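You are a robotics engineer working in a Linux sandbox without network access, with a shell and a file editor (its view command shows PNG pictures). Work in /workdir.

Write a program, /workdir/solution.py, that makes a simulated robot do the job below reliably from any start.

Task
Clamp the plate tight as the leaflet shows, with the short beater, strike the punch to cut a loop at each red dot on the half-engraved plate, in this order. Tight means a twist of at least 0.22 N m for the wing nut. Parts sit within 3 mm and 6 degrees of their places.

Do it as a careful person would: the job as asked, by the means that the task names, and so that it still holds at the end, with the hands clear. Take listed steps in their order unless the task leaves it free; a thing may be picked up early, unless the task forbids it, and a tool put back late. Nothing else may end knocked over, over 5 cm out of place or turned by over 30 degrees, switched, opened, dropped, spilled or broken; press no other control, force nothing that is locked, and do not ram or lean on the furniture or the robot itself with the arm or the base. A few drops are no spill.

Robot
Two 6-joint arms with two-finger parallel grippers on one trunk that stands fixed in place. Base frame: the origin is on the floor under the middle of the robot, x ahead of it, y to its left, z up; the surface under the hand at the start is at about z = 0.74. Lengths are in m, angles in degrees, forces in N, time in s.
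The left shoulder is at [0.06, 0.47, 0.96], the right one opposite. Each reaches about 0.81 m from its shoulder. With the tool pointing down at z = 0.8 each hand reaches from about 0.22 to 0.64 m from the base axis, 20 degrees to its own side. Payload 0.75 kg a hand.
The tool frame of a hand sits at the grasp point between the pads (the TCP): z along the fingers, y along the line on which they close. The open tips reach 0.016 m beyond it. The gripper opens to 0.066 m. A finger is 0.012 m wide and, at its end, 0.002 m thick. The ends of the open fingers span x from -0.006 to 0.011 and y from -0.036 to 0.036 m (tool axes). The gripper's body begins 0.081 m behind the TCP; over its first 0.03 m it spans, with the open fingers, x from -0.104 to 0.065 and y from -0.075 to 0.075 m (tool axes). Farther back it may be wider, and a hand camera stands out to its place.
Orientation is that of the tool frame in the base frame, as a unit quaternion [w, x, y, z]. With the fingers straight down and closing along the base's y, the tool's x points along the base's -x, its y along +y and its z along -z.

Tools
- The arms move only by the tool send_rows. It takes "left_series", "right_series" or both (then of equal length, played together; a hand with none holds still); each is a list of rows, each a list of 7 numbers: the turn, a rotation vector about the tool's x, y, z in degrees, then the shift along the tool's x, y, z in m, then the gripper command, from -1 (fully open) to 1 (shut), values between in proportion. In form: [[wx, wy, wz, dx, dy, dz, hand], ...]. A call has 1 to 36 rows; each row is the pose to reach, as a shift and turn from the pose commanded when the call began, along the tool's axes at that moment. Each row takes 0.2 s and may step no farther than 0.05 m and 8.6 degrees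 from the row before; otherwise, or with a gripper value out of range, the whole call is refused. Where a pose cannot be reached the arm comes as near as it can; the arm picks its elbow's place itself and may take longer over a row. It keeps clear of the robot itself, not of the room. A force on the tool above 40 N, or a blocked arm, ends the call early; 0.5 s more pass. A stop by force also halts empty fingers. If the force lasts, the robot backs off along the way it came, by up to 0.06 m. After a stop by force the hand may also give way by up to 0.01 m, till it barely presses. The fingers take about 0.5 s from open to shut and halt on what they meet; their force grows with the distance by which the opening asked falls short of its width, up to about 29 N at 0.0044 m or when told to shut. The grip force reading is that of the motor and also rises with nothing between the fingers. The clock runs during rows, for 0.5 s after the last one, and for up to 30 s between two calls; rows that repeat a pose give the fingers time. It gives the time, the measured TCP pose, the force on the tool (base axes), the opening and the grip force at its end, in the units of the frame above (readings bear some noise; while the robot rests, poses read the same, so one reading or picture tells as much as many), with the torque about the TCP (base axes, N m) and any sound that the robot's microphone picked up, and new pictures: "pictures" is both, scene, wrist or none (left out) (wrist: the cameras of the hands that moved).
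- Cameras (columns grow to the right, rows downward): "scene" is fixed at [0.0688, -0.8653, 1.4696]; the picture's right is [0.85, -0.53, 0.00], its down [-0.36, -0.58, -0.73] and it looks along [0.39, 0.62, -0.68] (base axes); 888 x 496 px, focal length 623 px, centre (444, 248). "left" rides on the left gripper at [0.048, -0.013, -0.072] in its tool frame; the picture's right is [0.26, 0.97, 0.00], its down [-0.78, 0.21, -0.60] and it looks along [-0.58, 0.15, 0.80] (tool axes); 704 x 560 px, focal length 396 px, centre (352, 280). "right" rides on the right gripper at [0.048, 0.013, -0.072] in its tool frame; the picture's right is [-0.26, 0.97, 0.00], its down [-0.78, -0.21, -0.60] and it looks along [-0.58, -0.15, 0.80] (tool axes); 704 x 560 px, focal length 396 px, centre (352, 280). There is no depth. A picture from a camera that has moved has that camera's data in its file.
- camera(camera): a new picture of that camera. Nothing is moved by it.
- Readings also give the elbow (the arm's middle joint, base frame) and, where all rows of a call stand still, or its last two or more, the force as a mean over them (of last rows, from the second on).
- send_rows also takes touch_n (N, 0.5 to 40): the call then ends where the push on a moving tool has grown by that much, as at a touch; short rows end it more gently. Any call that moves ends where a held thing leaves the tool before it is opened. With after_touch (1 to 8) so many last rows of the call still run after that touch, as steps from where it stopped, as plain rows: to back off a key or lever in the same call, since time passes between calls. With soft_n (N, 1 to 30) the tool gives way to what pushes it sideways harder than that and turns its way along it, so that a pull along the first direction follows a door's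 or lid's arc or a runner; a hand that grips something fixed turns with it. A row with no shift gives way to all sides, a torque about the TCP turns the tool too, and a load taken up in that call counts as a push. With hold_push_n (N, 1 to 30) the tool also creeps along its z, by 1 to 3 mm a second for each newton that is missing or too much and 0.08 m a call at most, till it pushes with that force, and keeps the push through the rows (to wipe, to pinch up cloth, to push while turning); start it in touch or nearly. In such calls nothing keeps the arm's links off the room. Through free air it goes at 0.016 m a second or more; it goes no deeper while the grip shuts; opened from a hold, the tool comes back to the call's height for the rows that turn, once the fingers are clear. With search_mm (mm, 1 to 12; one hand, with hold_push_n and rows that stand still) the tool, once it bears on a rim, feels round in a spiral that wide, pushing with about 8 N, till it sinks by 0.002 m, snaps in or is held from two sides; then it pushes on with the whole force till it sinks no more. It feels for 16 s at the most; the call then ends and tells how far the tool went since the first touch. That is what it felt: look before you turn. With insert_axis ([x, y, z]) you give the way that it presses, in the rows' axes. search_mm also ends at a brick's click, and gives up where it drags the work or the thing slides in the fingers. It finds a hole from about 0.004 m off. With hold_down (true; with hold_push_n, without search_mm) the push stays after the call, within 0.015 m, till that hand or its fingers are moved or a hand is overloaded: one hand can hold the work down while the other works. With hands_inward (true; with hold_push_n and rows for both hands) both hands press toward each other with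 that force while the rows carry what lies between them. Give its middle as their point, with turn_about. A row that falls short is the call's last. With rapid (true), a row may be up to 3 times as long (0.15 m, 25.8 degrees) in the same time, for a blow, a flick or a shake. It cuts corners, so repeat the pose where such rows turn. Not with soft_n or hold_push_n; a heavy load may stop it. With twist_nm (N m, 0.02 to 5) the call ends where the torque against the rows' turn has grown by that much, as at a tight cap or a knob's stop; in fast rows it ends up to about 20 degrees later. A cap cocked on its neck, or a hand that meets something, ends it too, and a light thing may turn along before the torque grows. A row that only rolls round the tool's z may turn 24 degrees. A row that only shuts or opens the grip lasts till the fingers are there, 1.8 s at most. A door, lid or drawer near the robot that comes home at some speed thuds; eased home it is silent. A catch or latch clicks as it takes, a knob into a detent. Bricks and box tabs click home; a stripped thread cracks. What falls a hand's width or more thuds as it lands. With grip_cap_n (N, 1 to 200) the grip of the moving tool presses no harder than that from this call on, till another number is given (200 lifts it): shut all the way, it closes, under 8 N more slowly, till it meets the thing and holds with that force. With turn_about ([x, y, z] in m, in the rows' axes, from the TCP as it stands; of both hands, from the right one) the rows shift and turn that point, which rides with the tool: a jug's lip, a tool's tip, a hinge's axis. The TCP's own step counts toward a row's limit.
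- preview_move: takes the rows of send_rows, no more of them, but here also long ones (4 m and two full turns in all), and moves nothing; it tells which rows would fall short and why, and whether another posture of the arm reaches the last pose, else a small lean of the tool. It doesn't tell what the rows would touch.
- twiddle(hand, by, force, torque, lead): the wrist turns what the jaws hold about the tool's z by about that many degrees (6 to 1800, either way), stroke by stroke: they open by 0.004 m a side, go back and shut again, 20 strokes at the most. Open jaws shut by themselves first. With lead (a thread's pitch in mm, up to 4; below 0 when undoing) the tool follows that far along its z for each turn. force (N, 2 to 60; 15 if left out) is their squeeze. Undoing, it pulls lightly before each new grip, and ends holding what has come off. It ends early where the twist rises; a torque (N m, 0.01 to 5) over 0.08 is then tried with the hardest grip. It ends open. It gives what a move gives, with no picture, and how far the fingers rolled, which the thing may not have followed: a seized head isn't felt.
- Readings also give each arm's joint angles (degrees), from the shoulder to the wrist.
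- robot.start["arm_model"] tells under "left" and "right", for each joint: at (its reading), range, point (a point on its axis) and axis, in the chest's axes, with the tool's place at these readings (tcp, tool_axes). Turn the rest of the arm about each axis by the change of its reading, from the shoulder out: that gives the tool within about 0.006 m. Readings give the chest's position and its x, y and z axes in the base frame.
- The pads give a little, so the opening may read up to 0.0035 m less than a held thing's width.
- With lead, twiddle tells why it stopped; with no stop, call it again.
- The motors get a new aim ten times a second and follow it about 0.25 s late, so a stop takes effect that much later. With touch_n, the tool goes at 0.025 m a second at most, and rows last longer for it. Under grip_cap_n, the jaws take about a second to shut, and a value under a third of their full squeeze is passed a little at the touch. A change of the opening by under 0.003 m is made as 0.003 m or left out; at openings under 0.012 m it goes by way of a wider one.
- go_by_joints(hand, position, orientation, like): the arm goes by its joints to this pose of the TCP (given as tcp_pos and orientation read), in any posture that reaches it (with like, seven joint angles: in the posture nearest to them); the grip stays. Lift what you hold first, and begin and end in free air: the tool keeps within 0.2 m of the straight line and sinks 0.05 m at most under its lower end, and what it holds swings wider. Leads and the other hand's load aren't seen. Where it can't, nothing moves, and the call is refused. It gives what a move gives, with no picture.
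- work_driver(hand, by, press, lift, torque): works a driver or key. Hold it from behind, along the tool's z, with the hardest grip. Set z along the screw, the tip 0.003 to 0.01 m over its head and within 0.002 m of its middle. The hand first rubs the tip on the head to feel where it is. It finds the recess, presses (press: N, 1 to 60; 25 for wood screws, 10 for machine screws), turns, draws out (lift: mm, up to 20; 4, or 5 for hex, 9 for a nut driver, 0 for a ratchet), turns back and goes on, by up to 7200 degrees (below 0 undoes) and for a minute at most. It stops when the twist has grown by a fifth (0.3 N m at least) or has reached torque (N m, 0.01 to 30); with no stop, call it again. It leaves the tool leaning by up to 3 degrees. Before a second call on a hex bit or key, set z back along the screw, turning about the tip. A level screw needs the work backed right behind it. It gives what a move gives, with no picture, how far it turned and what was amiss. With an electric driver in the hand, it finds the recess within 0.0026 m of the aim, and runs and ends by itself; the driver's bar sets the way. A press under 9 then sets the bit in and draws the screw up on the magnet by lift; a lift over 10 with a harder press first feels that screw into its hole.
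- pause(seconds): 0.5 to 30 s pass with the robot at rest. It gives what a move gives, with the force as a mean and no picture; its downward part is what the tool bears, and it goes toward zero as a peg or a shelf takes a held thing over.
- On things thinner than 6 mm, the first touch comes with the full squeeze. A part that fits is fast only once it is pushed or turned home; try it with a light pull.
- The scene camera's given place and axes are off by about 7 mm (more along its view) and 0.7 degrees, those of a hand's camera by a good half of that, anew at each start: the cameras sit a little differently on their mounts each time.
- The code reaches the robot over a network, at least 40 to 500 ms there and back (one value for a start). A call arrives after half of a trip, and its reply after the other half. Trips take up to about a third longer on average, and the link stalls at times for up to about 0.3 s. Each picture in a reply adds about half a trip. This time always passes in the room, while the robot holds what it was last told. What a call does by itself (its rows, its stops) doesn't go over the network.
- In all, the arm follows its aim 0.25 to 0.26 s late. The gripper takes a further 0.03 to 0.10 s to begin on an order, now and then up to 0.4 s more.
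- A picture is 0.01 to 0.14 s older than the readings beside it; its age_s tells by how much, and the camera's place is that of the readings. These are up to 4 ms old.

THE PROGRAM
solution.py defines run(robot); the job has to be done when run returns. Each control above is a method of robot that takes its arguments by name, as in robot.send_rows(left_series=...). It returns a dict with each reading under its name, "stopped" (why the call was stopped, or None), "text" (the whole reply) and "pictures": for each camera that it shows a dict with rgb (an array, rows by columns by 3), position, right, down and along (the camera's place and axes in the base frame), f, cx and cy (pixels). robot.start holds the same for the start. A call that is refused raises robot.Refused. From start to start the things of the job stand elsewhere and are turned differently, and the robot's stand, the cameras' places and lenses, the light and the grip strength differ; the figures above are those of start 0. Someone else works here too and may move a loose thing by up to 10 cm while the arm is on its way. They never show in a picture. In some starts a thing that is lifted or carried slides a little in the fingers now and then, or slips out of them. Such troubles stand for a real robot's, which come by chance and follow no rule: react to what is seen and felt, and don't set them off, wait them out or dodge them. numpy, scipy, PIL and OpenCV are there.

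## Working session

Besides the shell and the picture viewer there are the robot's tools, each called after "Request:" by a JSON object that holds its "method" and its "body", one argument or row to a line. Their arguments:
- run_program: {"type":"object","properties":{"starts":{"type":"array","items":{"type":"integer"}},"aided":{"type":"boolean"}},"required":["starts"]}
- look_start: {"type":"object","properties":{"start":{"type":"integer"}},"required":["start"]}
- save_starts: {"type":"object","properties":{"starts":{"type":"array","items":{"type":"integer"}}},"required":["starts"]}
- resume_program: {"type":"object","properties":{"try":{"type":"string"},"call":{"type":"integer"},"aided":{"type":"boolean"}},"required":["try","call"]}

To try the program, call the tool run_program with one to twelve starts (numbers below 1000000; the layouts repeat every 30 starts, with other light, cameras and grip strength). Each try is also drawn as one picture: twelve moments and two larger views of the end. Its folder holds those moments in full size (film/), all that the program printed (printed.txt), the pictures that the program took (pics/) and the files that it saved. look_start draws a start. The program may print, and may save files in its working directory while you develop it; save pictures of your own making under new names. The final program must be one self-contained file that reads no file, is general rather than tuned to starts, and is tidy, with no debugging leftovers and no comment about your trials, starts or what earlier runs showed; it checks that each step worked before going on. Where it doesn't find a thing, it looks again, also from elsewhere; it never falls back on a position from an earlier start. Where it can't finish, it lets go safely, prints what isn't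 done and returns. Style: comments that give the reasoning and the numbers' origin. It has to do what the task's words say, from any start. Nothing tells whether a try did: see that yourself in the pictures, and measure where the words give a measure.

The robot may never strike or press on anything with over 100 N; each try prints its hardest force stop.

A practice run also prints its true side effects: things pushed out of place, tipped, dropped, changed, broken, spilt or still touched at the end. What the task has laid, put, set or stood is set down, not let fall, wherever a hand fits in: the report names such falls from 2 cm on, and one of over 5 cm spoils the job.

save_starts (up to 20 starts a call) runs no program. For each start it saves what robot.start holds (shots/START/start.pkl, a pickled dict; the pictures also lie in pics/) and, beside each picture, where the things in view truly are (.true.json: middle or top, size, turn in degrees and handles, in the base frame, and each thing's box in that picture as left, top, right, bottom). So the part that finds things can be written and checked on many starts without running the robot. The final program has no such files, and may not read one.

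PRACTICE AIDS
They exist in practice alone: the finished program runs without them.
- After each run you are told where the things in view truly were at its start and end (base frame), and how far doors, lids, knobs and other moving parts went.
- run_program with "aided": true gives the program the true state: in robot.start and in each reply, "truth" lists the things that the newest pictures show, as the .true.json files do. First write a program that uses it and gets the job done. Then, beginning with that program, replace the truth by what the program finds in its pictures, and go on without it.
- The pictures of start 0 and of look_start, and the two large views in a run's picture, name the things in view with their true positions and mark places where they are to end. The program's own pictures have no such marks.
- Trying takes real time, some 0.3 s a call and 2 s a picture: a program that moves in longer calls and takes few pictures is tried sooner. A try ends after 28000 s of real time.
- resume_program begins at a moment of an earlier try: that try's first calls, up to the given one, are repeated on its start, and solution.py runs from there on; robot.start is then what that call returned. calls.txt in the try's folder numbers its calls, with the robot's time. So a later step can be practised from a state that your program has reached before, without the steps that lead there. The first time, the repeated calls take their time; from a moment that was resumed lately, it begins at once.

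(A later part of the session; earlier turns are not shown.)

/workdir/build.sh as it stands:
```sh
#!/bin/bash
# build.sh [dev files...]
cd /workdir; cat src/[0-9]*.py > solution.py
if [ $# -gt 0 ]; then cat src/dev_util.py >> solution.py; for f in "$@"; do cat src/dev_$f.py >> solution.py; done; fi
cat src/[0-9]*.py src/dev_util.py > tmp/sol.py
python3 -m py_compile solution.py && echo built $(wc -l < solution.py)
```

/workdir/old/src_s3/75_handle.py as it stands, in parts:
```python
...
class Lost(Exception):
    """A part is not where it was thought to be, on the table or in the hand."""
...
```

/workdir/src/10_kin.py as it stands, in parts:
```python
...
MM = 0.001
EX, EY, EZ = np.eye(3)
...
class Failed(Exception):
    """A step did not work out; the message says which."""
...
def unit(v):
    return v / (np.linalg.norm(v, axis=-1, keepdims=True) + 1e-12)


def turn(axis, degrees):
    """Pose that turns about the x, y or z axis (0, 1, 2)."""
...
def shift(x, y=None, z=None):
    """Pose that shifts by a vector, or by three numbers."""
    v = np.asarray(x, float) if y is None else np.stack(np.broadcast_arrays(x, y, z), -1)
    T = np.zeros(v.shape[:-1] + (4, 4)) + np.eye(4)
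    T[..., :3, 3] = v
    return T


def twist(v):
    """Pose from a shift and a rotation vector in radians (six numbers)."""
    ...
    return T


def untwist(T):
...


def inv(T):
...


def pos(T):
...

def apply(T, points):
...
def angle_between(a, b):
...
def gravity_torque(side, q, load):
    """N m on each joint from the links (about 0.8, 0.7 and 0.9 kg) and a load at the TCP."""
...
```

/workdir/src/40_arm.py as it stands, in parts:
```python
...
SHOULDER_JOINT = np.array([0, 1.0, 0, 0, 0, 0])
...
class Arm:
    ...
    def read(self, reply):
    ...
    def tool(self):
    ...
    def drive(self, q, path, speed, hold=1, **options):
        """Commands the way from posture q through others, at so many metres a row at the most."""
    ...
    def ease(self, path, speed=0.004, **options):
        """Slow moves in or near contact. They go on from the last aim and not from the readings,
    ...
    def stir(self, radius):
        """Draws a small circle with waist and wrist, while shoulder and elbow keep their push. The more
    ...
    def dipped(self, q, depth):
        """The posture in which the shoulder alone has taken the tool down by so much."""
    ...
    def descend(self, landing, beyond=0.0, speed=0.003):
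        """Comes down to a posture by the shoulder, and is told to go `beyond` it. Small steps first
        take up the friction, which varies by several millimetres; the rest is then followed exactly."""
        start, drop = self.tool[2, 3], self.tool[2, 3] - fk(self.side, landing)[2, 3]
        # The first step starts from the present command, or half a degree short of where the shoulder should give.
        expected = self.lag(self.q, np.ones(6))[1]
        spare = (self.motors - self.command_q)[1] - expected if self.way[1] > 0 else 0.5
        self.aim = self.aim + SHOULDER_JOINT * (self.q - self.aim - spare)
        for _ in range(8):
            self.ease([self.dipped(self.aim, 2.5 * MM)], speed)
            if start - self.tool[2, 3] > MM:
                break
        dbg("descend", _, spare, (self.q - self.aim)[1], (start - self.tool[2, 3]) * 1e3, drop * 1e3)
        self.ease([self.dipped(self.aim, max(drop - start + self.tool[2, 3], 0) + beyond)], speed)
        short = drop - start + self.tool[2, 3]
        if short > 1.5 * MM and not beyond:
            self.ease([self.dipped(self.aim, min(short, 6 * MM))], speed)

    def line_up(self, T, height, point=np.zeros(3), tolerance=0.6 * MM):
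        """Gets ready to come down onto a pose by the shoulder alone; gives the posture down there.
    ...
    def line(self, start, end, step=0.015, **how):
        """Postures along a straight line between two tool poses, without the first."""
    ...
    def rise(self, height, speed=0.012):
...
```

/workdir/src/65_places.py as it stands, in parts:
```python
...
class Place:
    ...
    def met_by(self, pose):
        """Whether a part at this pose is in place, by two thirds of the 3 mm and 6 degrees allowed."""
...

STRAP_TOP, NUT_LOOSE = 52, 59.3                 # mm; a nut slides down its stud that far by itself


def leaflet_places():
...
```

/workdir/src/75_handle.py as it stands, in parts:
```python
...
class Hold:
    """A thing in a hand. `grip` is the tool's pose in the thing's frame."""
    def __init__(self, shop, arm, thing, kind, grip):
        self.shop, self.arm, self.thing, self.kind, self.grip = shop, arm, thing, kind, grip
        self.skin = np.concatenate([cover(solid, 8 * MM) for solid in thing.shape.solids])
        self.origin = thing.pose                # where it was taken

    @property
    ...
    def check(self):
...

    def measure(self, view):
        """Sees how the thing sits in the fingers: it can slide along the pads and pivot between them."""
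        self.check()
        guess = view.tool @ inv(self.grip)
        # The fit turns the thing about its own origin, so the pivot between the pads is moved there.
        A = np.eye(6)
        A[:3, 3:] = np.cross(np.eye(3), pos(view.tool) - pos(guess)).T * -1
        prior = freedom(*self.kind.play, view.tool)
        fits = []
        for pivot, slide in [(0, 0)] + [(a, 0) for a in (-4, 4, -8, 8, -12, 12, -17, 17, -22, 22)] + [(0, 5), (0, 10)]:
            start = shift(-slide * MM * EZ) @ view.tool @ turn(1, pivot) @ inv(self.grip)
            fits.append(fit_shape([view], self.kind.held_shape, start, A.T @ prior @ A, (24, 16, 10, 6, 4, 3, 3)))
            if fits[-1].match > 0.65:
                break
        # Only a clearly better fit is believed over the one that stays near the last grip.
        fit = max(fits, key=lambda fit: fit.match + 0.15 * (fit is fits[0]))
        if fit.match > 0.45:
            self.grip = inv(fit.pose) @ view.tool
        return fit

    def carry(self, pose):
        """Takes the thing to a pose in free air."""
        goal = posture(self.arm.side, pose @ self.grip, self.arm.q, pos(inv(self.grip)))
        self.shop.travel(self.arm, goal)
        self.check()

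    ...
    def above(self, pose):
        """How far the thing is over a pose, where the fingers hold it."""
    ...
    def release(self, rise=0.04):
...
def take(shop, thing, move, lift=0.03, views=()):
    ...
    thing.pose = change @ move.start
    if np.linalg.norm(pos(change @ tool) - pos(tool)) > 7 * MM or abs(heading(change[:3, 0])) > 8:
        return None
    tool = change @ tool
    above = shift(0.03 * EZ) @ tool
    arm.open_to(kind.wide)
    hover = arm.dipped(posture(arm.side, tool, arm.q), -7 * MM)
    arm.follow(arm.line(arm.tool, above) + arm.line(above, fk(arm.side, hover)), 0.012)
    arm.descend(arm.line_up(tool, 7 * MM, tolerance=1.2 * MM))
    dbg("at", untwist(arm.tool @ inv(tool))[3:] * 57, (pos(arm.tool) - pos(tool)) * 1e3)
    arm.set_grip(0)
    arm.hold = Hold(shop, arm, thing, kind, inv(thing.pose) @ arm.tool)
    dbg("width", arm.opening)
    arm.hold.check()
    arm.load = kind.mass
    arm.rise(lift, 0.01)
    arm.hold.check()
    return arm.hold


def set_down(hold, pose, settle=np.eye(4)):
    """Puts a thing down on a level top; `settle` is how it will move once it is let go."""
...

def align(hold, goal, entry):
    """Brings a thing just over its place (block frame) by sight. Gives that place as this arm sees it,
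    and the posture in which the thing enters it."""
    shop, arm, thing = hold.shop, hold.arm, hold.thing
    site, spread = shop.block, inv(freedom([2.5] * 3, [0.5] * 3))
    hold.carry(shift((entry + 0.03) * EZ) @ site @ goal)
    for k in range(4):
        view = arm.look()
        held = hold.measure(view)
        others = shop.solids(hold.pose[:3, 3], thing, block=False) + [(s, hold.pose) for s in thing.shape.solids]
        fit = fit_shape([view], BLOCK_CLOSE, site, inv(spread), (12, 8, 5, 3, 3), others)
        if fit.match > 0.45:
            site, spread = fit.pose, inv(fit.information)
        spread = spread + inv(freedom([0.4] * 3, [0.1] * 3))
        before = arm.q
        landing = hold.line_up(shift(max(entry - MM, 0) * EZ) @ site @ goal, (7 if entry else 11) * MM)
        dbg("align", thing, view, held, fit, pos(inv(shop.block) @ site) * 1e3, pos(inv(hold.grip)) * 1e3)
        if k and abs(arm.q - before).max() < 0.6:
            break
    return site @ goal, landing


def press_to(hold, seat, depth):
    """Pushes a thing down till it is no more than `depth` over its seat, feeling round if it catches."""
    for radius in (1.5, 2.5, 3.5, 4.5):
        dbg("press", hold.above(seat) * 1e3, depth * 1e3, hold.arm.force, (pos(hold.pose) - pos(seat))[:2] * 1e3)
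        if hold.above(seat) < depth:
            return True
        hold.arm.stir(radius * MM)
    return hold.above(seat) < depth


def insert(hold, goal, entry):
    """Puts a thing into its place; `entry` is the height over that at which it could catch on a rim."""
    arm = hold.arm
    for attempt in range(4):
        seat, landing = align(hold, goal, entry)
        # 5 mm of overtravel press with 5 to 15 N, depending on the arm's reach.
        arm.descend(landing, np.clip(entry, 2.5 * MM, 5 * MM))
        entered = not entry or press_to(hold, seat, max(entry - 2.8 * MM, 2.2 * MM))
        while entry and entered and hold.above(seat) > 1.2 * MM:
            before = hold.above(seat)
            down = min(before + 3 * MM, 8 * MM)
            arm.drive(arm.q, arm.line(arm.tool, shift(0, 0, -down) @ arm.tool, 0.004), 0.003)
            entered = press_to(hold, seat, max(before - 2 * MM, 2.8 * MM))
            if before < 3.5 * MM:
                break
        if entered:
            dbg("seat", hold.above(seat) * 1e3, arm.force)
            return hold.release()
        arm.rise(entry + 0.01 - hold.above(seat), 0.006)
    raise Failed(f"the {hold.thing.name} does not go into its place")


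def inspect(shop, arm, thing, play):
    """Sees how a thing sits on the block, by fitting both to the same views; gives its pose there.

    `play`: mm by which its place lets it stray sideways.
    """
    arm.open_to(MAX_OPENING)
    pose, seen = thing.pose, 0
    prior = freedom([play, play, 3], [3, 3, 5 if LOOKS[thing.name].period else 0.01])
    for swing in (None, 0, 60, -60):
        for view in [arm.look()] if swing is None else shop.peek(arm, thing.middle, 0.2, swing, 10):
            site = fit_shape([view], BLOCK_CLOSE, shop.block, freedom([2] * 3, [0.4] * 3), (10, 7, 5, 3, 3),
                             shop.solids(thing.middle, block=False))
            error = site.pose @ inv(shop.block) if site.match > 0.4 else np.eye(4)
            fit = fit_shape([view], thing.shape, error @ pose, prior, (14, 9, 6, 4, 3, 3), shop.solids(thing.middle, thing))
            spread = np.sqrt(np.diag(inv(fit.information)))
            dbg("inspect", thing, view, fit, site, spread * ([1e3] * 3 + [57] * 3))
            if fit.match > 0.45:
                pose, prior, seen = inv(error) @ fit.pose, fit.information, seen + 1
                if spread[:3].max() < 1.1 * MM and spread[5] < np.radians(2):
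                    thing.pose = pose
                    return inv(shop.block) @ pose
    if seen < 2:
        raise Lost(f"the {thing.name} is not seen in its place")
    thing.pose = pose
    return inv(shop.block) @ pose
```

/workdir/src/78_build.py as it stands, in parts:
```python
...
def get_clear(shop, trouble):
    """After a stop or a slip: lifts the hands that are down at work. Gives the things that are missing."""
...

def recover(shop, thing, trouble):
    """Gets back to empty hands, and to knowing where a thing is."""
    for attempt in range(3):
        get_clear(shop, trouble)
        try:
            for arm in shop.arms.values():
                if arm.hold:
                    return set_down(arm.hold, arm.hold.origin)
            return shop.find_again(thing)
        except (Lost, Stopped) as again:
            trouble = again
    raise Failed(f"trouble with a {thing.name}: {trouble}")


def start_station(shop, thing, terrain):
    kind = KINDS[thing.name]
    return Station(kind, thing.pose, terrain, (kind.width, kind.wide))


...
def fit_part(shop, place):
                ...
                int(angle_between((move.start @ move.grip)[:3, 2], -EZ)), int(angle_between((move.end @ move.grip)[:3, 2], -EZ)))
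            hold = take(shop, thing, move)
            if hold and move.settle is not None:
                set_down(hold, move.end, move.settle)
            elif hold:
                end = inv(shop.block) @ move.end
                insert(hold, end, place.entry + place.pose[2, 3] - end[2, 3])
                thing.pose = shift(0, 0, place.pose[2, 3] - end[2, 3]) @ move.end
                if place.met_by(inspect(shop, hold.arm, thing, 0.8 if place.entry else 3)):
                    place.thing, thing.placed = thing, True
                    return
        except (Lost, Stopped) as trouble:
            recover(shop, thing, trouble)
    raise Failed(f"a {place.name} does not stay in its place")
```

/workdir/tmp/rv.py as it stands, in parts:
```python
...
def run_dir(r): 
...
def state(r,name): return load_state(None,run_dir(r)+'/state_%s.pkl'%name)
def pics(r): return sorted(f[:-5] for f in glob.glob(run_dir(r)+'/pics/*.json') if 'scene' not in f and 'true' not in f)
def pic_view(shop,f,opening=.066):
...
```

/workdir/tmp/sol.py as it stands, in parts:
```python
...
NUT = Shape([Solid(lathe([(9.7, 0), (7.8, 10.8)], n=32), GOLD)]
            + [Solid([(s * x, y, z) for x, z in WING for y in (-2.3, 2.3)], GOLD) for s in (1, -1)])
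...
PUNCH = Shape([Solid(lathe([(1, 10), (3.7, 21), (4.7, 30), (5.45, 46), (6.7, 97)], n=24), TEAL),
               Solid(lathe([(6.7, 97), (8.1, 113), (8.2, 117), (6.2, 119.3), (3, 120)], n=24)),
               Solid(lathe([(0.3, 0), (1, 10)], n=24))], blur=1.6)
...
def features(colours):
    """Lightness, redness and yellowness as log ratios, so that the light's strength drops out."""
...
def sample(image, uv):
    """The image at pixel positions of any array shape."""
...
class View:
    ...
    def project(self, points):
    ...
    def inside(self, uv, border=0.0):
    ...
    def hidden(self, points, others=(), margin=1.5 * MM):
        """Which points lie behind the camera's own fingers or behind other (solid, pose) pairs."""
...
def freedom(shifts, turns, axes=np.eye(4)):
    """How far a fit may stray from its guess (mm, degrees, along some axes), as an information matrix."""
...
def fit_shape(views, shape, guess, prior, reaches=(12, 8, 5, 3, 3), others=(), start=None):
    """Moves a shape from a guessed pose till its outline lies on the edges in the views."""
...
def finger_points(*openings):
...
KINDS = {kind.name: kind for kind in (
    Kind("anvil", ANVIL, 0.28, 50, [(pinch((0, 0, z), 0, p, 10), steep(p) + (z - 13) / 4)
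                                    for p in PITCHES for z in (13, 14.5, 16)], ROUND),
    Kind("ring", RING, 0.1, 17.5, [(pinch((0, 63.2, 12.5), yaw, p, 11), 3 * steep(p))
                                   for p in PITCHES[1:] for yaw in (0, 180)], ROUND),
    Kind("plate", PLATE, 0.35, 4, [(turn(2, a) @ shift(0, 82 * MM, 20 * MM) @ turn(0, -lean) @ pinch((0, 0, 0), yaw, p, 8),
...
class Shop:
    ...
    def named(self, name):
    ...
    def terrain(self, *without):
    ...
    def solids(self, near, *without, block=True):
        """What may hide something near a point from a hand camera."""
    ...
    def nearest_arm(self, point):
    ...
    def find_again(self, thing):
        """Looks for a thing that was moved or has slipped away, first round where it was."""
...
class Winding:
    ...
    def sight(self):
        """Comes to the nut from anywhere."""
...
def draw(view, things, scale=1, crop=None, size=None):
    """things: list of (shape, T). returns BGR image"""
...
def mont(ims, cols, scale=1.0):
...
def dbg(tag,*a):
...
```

```bash
cd /workdir; cat > tmp/ed.py <<'E'
def sub(path,old,new,n=1):
    path='/workdir/src/'+path; s=open(path).read(); assert s.count(old)==n,(path,old,s.count(old)); open(path,'w').write(s.replace(old,new))
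def between(path,first,last,new):
    path='/workdir/src/'+path; s=open(path).read(); assert s.count(first)==1,(first,s.count(first)); a=s.index(first); b=len(s) if last is None else s.index(last,a+1)
    open(path,'w').write(s[:a]+new+s[b:])
E
cat > tmp/e1.py <<'E'
from ed import *
sub('40_arm.py',"self.aim = self.aim + SHOULDER_JOINT * (self.q - self.aim - spare)","self.aim = self.q - SHOULDER_JOINT * spare")

# ---- Hold.measure
p='75_handle.py'
sub(p,'''        self.origin = thing.pose                # where it was taken
''','''        self.origin, self.taken = thing.pose, arm.tool      # where it was taken, and the hand's pose then
        self.settled = grip                     # the grip since the thing was last seen to shift
''')
between(p,'    def measure(self, view):','    def carry(','''    def measure(self, view, pivots=(4, 8, 12, 17, 22)):
        """Sees how the thing sits in the fingers: it can slide along the pads and pivot between them.

        Every picture shows it from the same side, so the fits start from the same grip; one after
        the other they would creep along the line of sight.
        """
        self.check()
        starts = itertools.chain(
            [view.tool @ inv(self.settled), view.tool @ inv(self.grip)],
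            (view.tool @ turn(1, sign * a) @ inv(self.grip) for a in pivots for sign in (-1, 1)),
            (shift(-slide * MM * EZ) @ view.tool @ inv(self.grip) for slide in (5, 10)))
        # The fit turns the thing about its own origin, so the pivot between the pads is moved there.
        A = np.eye(6)
        A[:3, 3:] = -np.cross(np.eye(3), pos(view.tool - view.tool @ inv(self.grip))).T
        prior, fits = A.T @ freedom(*self.kind.play, view.tool) @ A, []
        for start in starts:
            fits.append(fit_shape([view], self.kind.held_shape, start, prior, (24, 16, 10, 6, 4, 3, 3)))
            if fits[-1].match > 0.7:
                break
        # Only a clearly better fit is believed over the one that stays near the last grip.
        fit = max(fits, key=lambda fit: fit.match + 0.15 * (fit is fits[0]))
        if fit.match > 0.45:
            self.grip = inv(fit.pose) @ view.tool
            if fit is not fits[0]:
                self.settled = self.grip
        return fit

''')
sub(p,'''    arm.descend(arm.line_up(tool, 7 * MM, tolerance=1.2 * MM))
    dbg("at", untwist(arm.tool @ inv(tool))[3:] * 57, (pos(arm.tool) - pos(tool)) * 1e3)
''','''    # Where the fingers' ends have to be just over the ground, they feel for it.
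    ground = shop.terrain(thing)
    gap = ground.gap(ground.tight, tool[None], finger_points(kind.width))[0]
    for attempt in range(3):
        arm.descend(arm.line_up(tool, 7 * MM, tolerance=1.2 * MM), (gap + 2 * MM) * (gap < 3 * MM))
        miss = np.linalg.norm(pos(arm.tool) - pos(tool) + EZ * gap * (gap < 3 * MM))
        dbg("at", untwist(arm.tool @ inv(tool))[3:] * 57, (pos(arm.tool) - pos(tool)) * 1e3, gap * 1e3)
        if miss < (3 + attempt) * MM:
            break
    else:
        raise Lost(f"the fingers do not get round the {thing.name}")
''')
sub(p,'''    arm.rise(lift, 0.01)
    arm.hold.check()
''','''    arm.rise(lift, 0.01)
    dbg("lifted", thing, gravity_torque(arm.side, arm.q, arm.load)[1], gravity_torque(arm.side, arm.q, 0)[1], (arm.motors - arm.command_q)[1:3], arm.force)
    arm.hold.check()
''')
sub(p,'''def align(hold, goal, entry):''','''def put_back(hold):
    """Puts a thing down with the hand as it took it, however it may have turned in the fingers since."""
    pose = hold.taken @ inv(hold.grip)
    low, ground = (apply(T, hold.thing.shape.corners)[:, 2].min() for T in (pose, hold.origin))
    set_down(hold, shift(max(ground - low, 0) * EZ) @ pose)


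def align(hold, goal, entry):''')
between(p,'def press_to(','def inspect(','''def press_to(hold, seat, depth):
    """Pushes a thing down till it is no more than `depth` over its seat, feeling round if it catches."""
    arm, radius = hold.arm, 1.5 * MM
    for _ in range(8):
        before = hold.above(seat)
        dbg("press", before * 1e3, depth * 1e3, hold.arm.force, (pos(hold.pose) - pos(seat))[:2] * 1e3)
        if before < depth or radius > 5 * MM:
            break
        arm.stir(radius)
        sunk = before - hold.above(seat)
        if sunk < 0.2 * MM:
            radius += MM
        elif hold.above(seat) > depth:          # it is on its way in, and the push is kept up
            arm.ease([arm.dipped(arm.aim, sunk + 0.5 * MM)], 0.003)
    return hold.above(seat) < depth


def insert(hold, goal, entry):
    """Puts a thing into its place; `entry` is the height over that at which it could catch on a rim."""
    arm = hold.arm
    # What the camera judges worst is how far away the thing is, so later tries are made nearer and farther.
    for farther in np.array([0, 0, 1.5, -1.5, 3, -3]) * MM:
        ahead = inv(hold.shop.block)[:3, :3] @ unit(pos(hold.pose - arm.tool @ arm.mount) * [1, 1, 0])
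        seat, landing = align(hold, shift(farther * ahead) @ goal, entry)
        # 5 mm of overtravel press with 5 to 15 N, depending on the arm's reach.
        arm.descend(landing, np.clip(entry, 2.5 * MM, 5 * MM))
        entered = not entry or press_to(hold, seat, max(entry - 2.8 * MM, 2.2 * MM))
        while entry and entered and hold.above(seat) > 1.2 * MM:
            before = hold.above(seat)
            down = min(before + 3 * MM, 8 * MM)
            arm.drive(arm.q, arm.line(arm.tool, shift(0, 0, -down) @ arm.tool, 0.004), 0.003)
            entered = press_to(hold, seat, max(before - 2 * MM, 2.8 * MM))
            if before < 3.5 * MM:
                break
        if entered:
            dbg("seat", hold.above(seat) * 1e3, arm.force)
            return hold.release()
        arm.rise(entry + 0.01 - hold.above(seat), 0.006)
        hold.settled = hold.grip
        if angle_between(hold.grip[:3, 2], (inv(hold.origin) @ hold.taken)[:3, 2]) > 12:
            break                               # it has turned so far that a new grip is better
    raise Lost(f"the {hold.thing.name} does not go into its place")


''')
sub(p,'''            fit = fit_shape([view], thing.shape, error @ pose, prior, (14, 9, 6, 4, 3, 3), shop.solids(thing.middle, thing))
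''','''            fits = []
            for spin in (0, 30, -30, 60, -60, 90) if thing.name == "nut" and not seen else (0,):    # a nut can turn on its stud
                fits.append(fit_shape([view], thing.shape, error @ pose @ turn(2, spin), prior, (14, 9, 6, 4, 3, 3),
                                      shop.solids(thing.middle, thing)))
                if fits[-1].match > 0.65:
                    break
            fit = max(fits, key=lambda fit: fit.match)
''')

# ---- recovery
p='78_build.py'
between(p,'def recover(','def start_station(','''def recover(shop, thing, trouble, place=None):
    """Gets back to empty hands, and to knowing where a thing is. It may have got into its place after all."""
    for attempt in range(3):
        get_clear(shop, trouble)
        try:
            for arm in shop.arms.values():
                if arm.hold:
                    put_back(arm.hold)
            if place and np.linalg.norm((thing.middle - pos(shop.block @ place.pose))[:2]) < 0.02:
                last, poses = thing.pose, shop.block @ place.pose @ KINDS[thing.name].alike
                thing.pose = poses[np.argmin(angle_between(poses[:, :3, 0], last[:3, 0]))]
                with contextlib.suppress(Lost):
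                    return place.claim(thing, inspect(shop, shop.nearest_arm(thing.middle), thing, 3, False))
            return shop.find_again(thing)
        except (Lost, Stopped) as again:
            trouble = again
    raise Failed(f"trouble with a {thing.name}: {trouble}")


''')
sub(p,'''                if place.met_by(inspect(shop, hold.arm, thing, 0.8 if place.entry else 3)):
                    place.thing, thing.placed = thing, True
                    return
        except (Lost, Stopped) as trouble:
            recover(shop, thing, trouble)
''','''                place.claim(thing, inspect(shop, hold.arm, thing, 0.8 if place.entry else 3))
        except (Lost, Stopped) as trouble:
            recover(shop, thing, trouble, place)
        if thing.placed:
            return
''')
sub('65_places.py','''

STRAP_TOP, NUT''','''
    def claim(self, thing, pose):
        thing.placed = self.met_by(pose)
        self.thing = thing if thing.placed else None


STRAP_TOP, NUT''')
p='75_handle.py'
sub(p,'def inspect(shop, arm, thing, play):','def inspect(shop, arm, thing, play, near=True):')
sub(p,'''    `play`: mm by which its place lets it stray sideways.
''','''    `play`: mm by which its place lets it stray sideways; `near`: whether the hand is over it already.
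''')
sub(p,"for swing in (None, 0, 60, -60):","for swing in [None] * near + [0, 60, -60]:")
E
cd tmp; python3 e1.py
```

```text
(no output)
```

```bash
cd /workdir/tmp; cat > e2.py <<'E'
from ed import *
sub('75_handle.py',"A[:3, 3:] = -np.cross(np.eye(3), pos(view.tool - view.tool @ inv(self.grip))).T","A[:3, 3:] = np.cross(np.eye(3), pos(view.tool - view.tool @ inv(self.grip))).T")
E
python3 e2.py; cd ..; ./build.sh r; cd tmp; cat > t1.py <<'E'
from rv import *
r=np.array([.01,.02,.06]); w=np.array([.1,-.2,.3]); print(np.cross(np.eye(3),r).T@w,np.cross(w,r))
for run in (94,97,100,107):
    s=state('44:%d'%run,'last'); P=pics('44:%d'%run); L=s.arms['left']
    tight=state('44:%d'%run,'tight')
    log=[l for l in open(run_dir('44:%d'%run)+'/log.txt') if ' punch m' in l and 'take' not in l]
    calls=[int(l.split()[0][1:]) for l in log]
    print(run,calls,[os.path.basename(f) for f in P if 'left' in f][-8:])
E
python3 t1.py; grep -c . /workdir/runs/044_start94/calls.txt
```

```text
built 2775
[-0.02 -0.    0.  ] [-0.02 -0.    0.  ]
94 [852] ['136_left', '141_left', '151_left', '170_left', '194_left', '887_left', '889_left', '914_left']
97 [767, 796, 813, 846, 892] ['795_left', '823_left', '853_left', '870_left', '904_left', '951_left', '992_left', '994_left']
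100 [966, 996, 1022, 1037] ['373_left', '376_left', '386_left', '589_left', '637_left', '693_left', '717_left', '999_left']
107 [729, 758, 780] ['760_left', '762_left', '788_left', '818_left', '840_left', '875_left', '877_left', '892_left']
967
```

```bash
cd /workdir/tmp; cat > t1.py <<'E'
from rv import *
ims=[]
for run,v,dz,names in ((94,[-13.11,-2.3,12.33,-2.67,13.79,-1.14],-8.8,['914']),(97,[-3.54,-0.48,-0.02,0.14,-0.6,0.06],1.4,['795','823','853','870','904']),(100,[4.67,-0.14,4.29,-0.22,-2.83,-1.72],-5.6,['999'])):
    s=state('44:%d'%run,'last'); P=pics('44:%d'%run); L=s.arms['left']
    if not L.hold: 
        t=s.named('punch')[0]; plan=min(KINDS['punch'].grips,key=lambda g:abs(g[2,3]-.0617)+abs(angle_between(g[:3,2],-EZ)-74)); L.hold=Hold(s,L,t,KINDS['punch'],plan)
    else: plan=twist(np.array(v)/([1e3]*3+[57.3]*3))@L.hold.grip
    print(run,'plan',pos(plan)*1e3,angle_between(plan[:3,2],-EZ))
    h=L.hold; h.grip=h.settled=shift(0,0,dz*MM)@plan
    for f in [f for f in P if 'left' in f and int(os.path.basename(f).split('_')[0])>=int(names[0])][:4]:
        view=pic_view(s,f,.0097); L.opening=.0097
        fit=h.measure(view); print(os.path.basename(f),'%.2f'%fit.match,untwist(inv(plan)@h.grip)*([1e3]*3+[57.3]*3))
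        ims.append(draw(view,[(PUNCH,fit.pose)]))
        if run==94: break
cv2.imwrite('a.png',mont(ims[:1]+ims[4:6],3,.6))
E
python3 t1.py
```

```text
94 plan [-4.99  0.01 64.34] 73.99994356269933
1007_left 0.88 [ 9.58 -0.13  2.66 -0.2   3.1   0.77]
97 plan [-5.    0.   64.35] 74.00000000003287
1012_left 0.00 [-1.35  0.   -0.39  0.    0.    0.  ]
795_left 0.00 [-1.35  0.   -0.39  0.    0.    0.  ]
823_left 1.00 [-1.46 -0.   -0.08 -0.1  -0.53  0.14]
853_left 1.00 [-1.34 -0.01 -0.09 -0.08 -0.59  0.13]
100 plan [-5.    0.   64.34] 74.00489035527113
1001_left 0.07 [ 5.38 -0.    1.54 -0.    0.    0.  ]
1027_left 0.76 [ 5.73  0.05  1.51 -0.23  1.86  0.66]
1057_left 0.74 [ 5.75  0.07  1.41 -0.18  0.88  0.52]
1084_left 0.77 [ 5.74  0.04  1.26 -0.21 -0.48  0.55]
```

View /workdir/tmp/a.png

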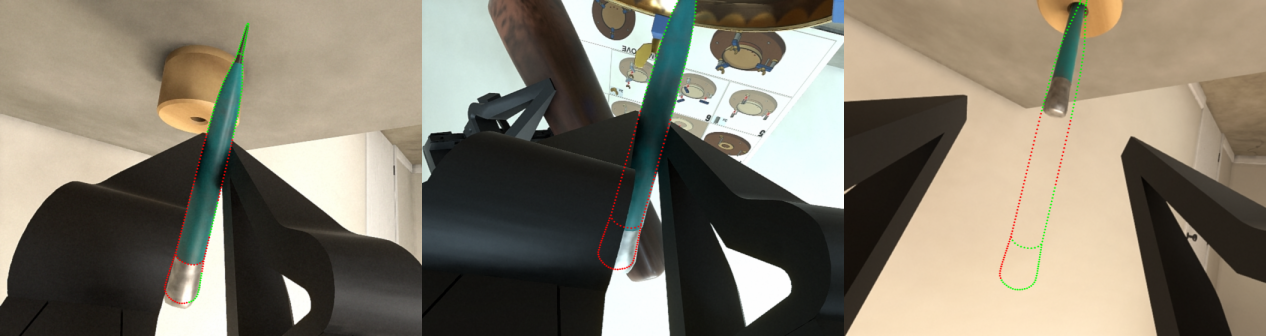

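```bash
cd /workdir/tmp; cat > t1.py <<'E'
from rv import *
# teal colour
for run in (94,97,100,107,113,98):
    s=state('44:%d'%run,'cal'); P=[f for f in pics('44:%d'%run) if 'left' in f and int(os.path.basename(f).split('_')[0])<80]
    t=s.named('punch')[0]; out=[]
    for f in P:
        v=pic_view(s,f,0); pts=apply(t.pose,np.array([[0,0,z] for z in range(50,92,4)])*MM); uv=v.project(pts); ok=v.inside(uv,5)&~v.hidden(pts)
        if ok.sum()>5: F=features(v.image); out.append(np.median([sample(F[...,c],uv[ok]) for c in range(3)],1)-s.arms['left'].table_colour)
    print(run,*[o.round(2) for o in out[:5]])
E
python3 t1.py
```

```text
94 [-1.21  0.02 -0.05] [ 0.14 -0.03 -0.07] [-0.06 -0.62 -0.11]
97 [-0.06 -0.54 -0.09] [-0.22 -0.64 -0.08]
100 [-0.37  0.02  0.02] [-0.21 -0.4  -0.02]
107 [ 0.04 -0.85 -0.11] [-0.21 -0.84 -0.07]
113 [-0.58 -0.4   0.  ]
98
```

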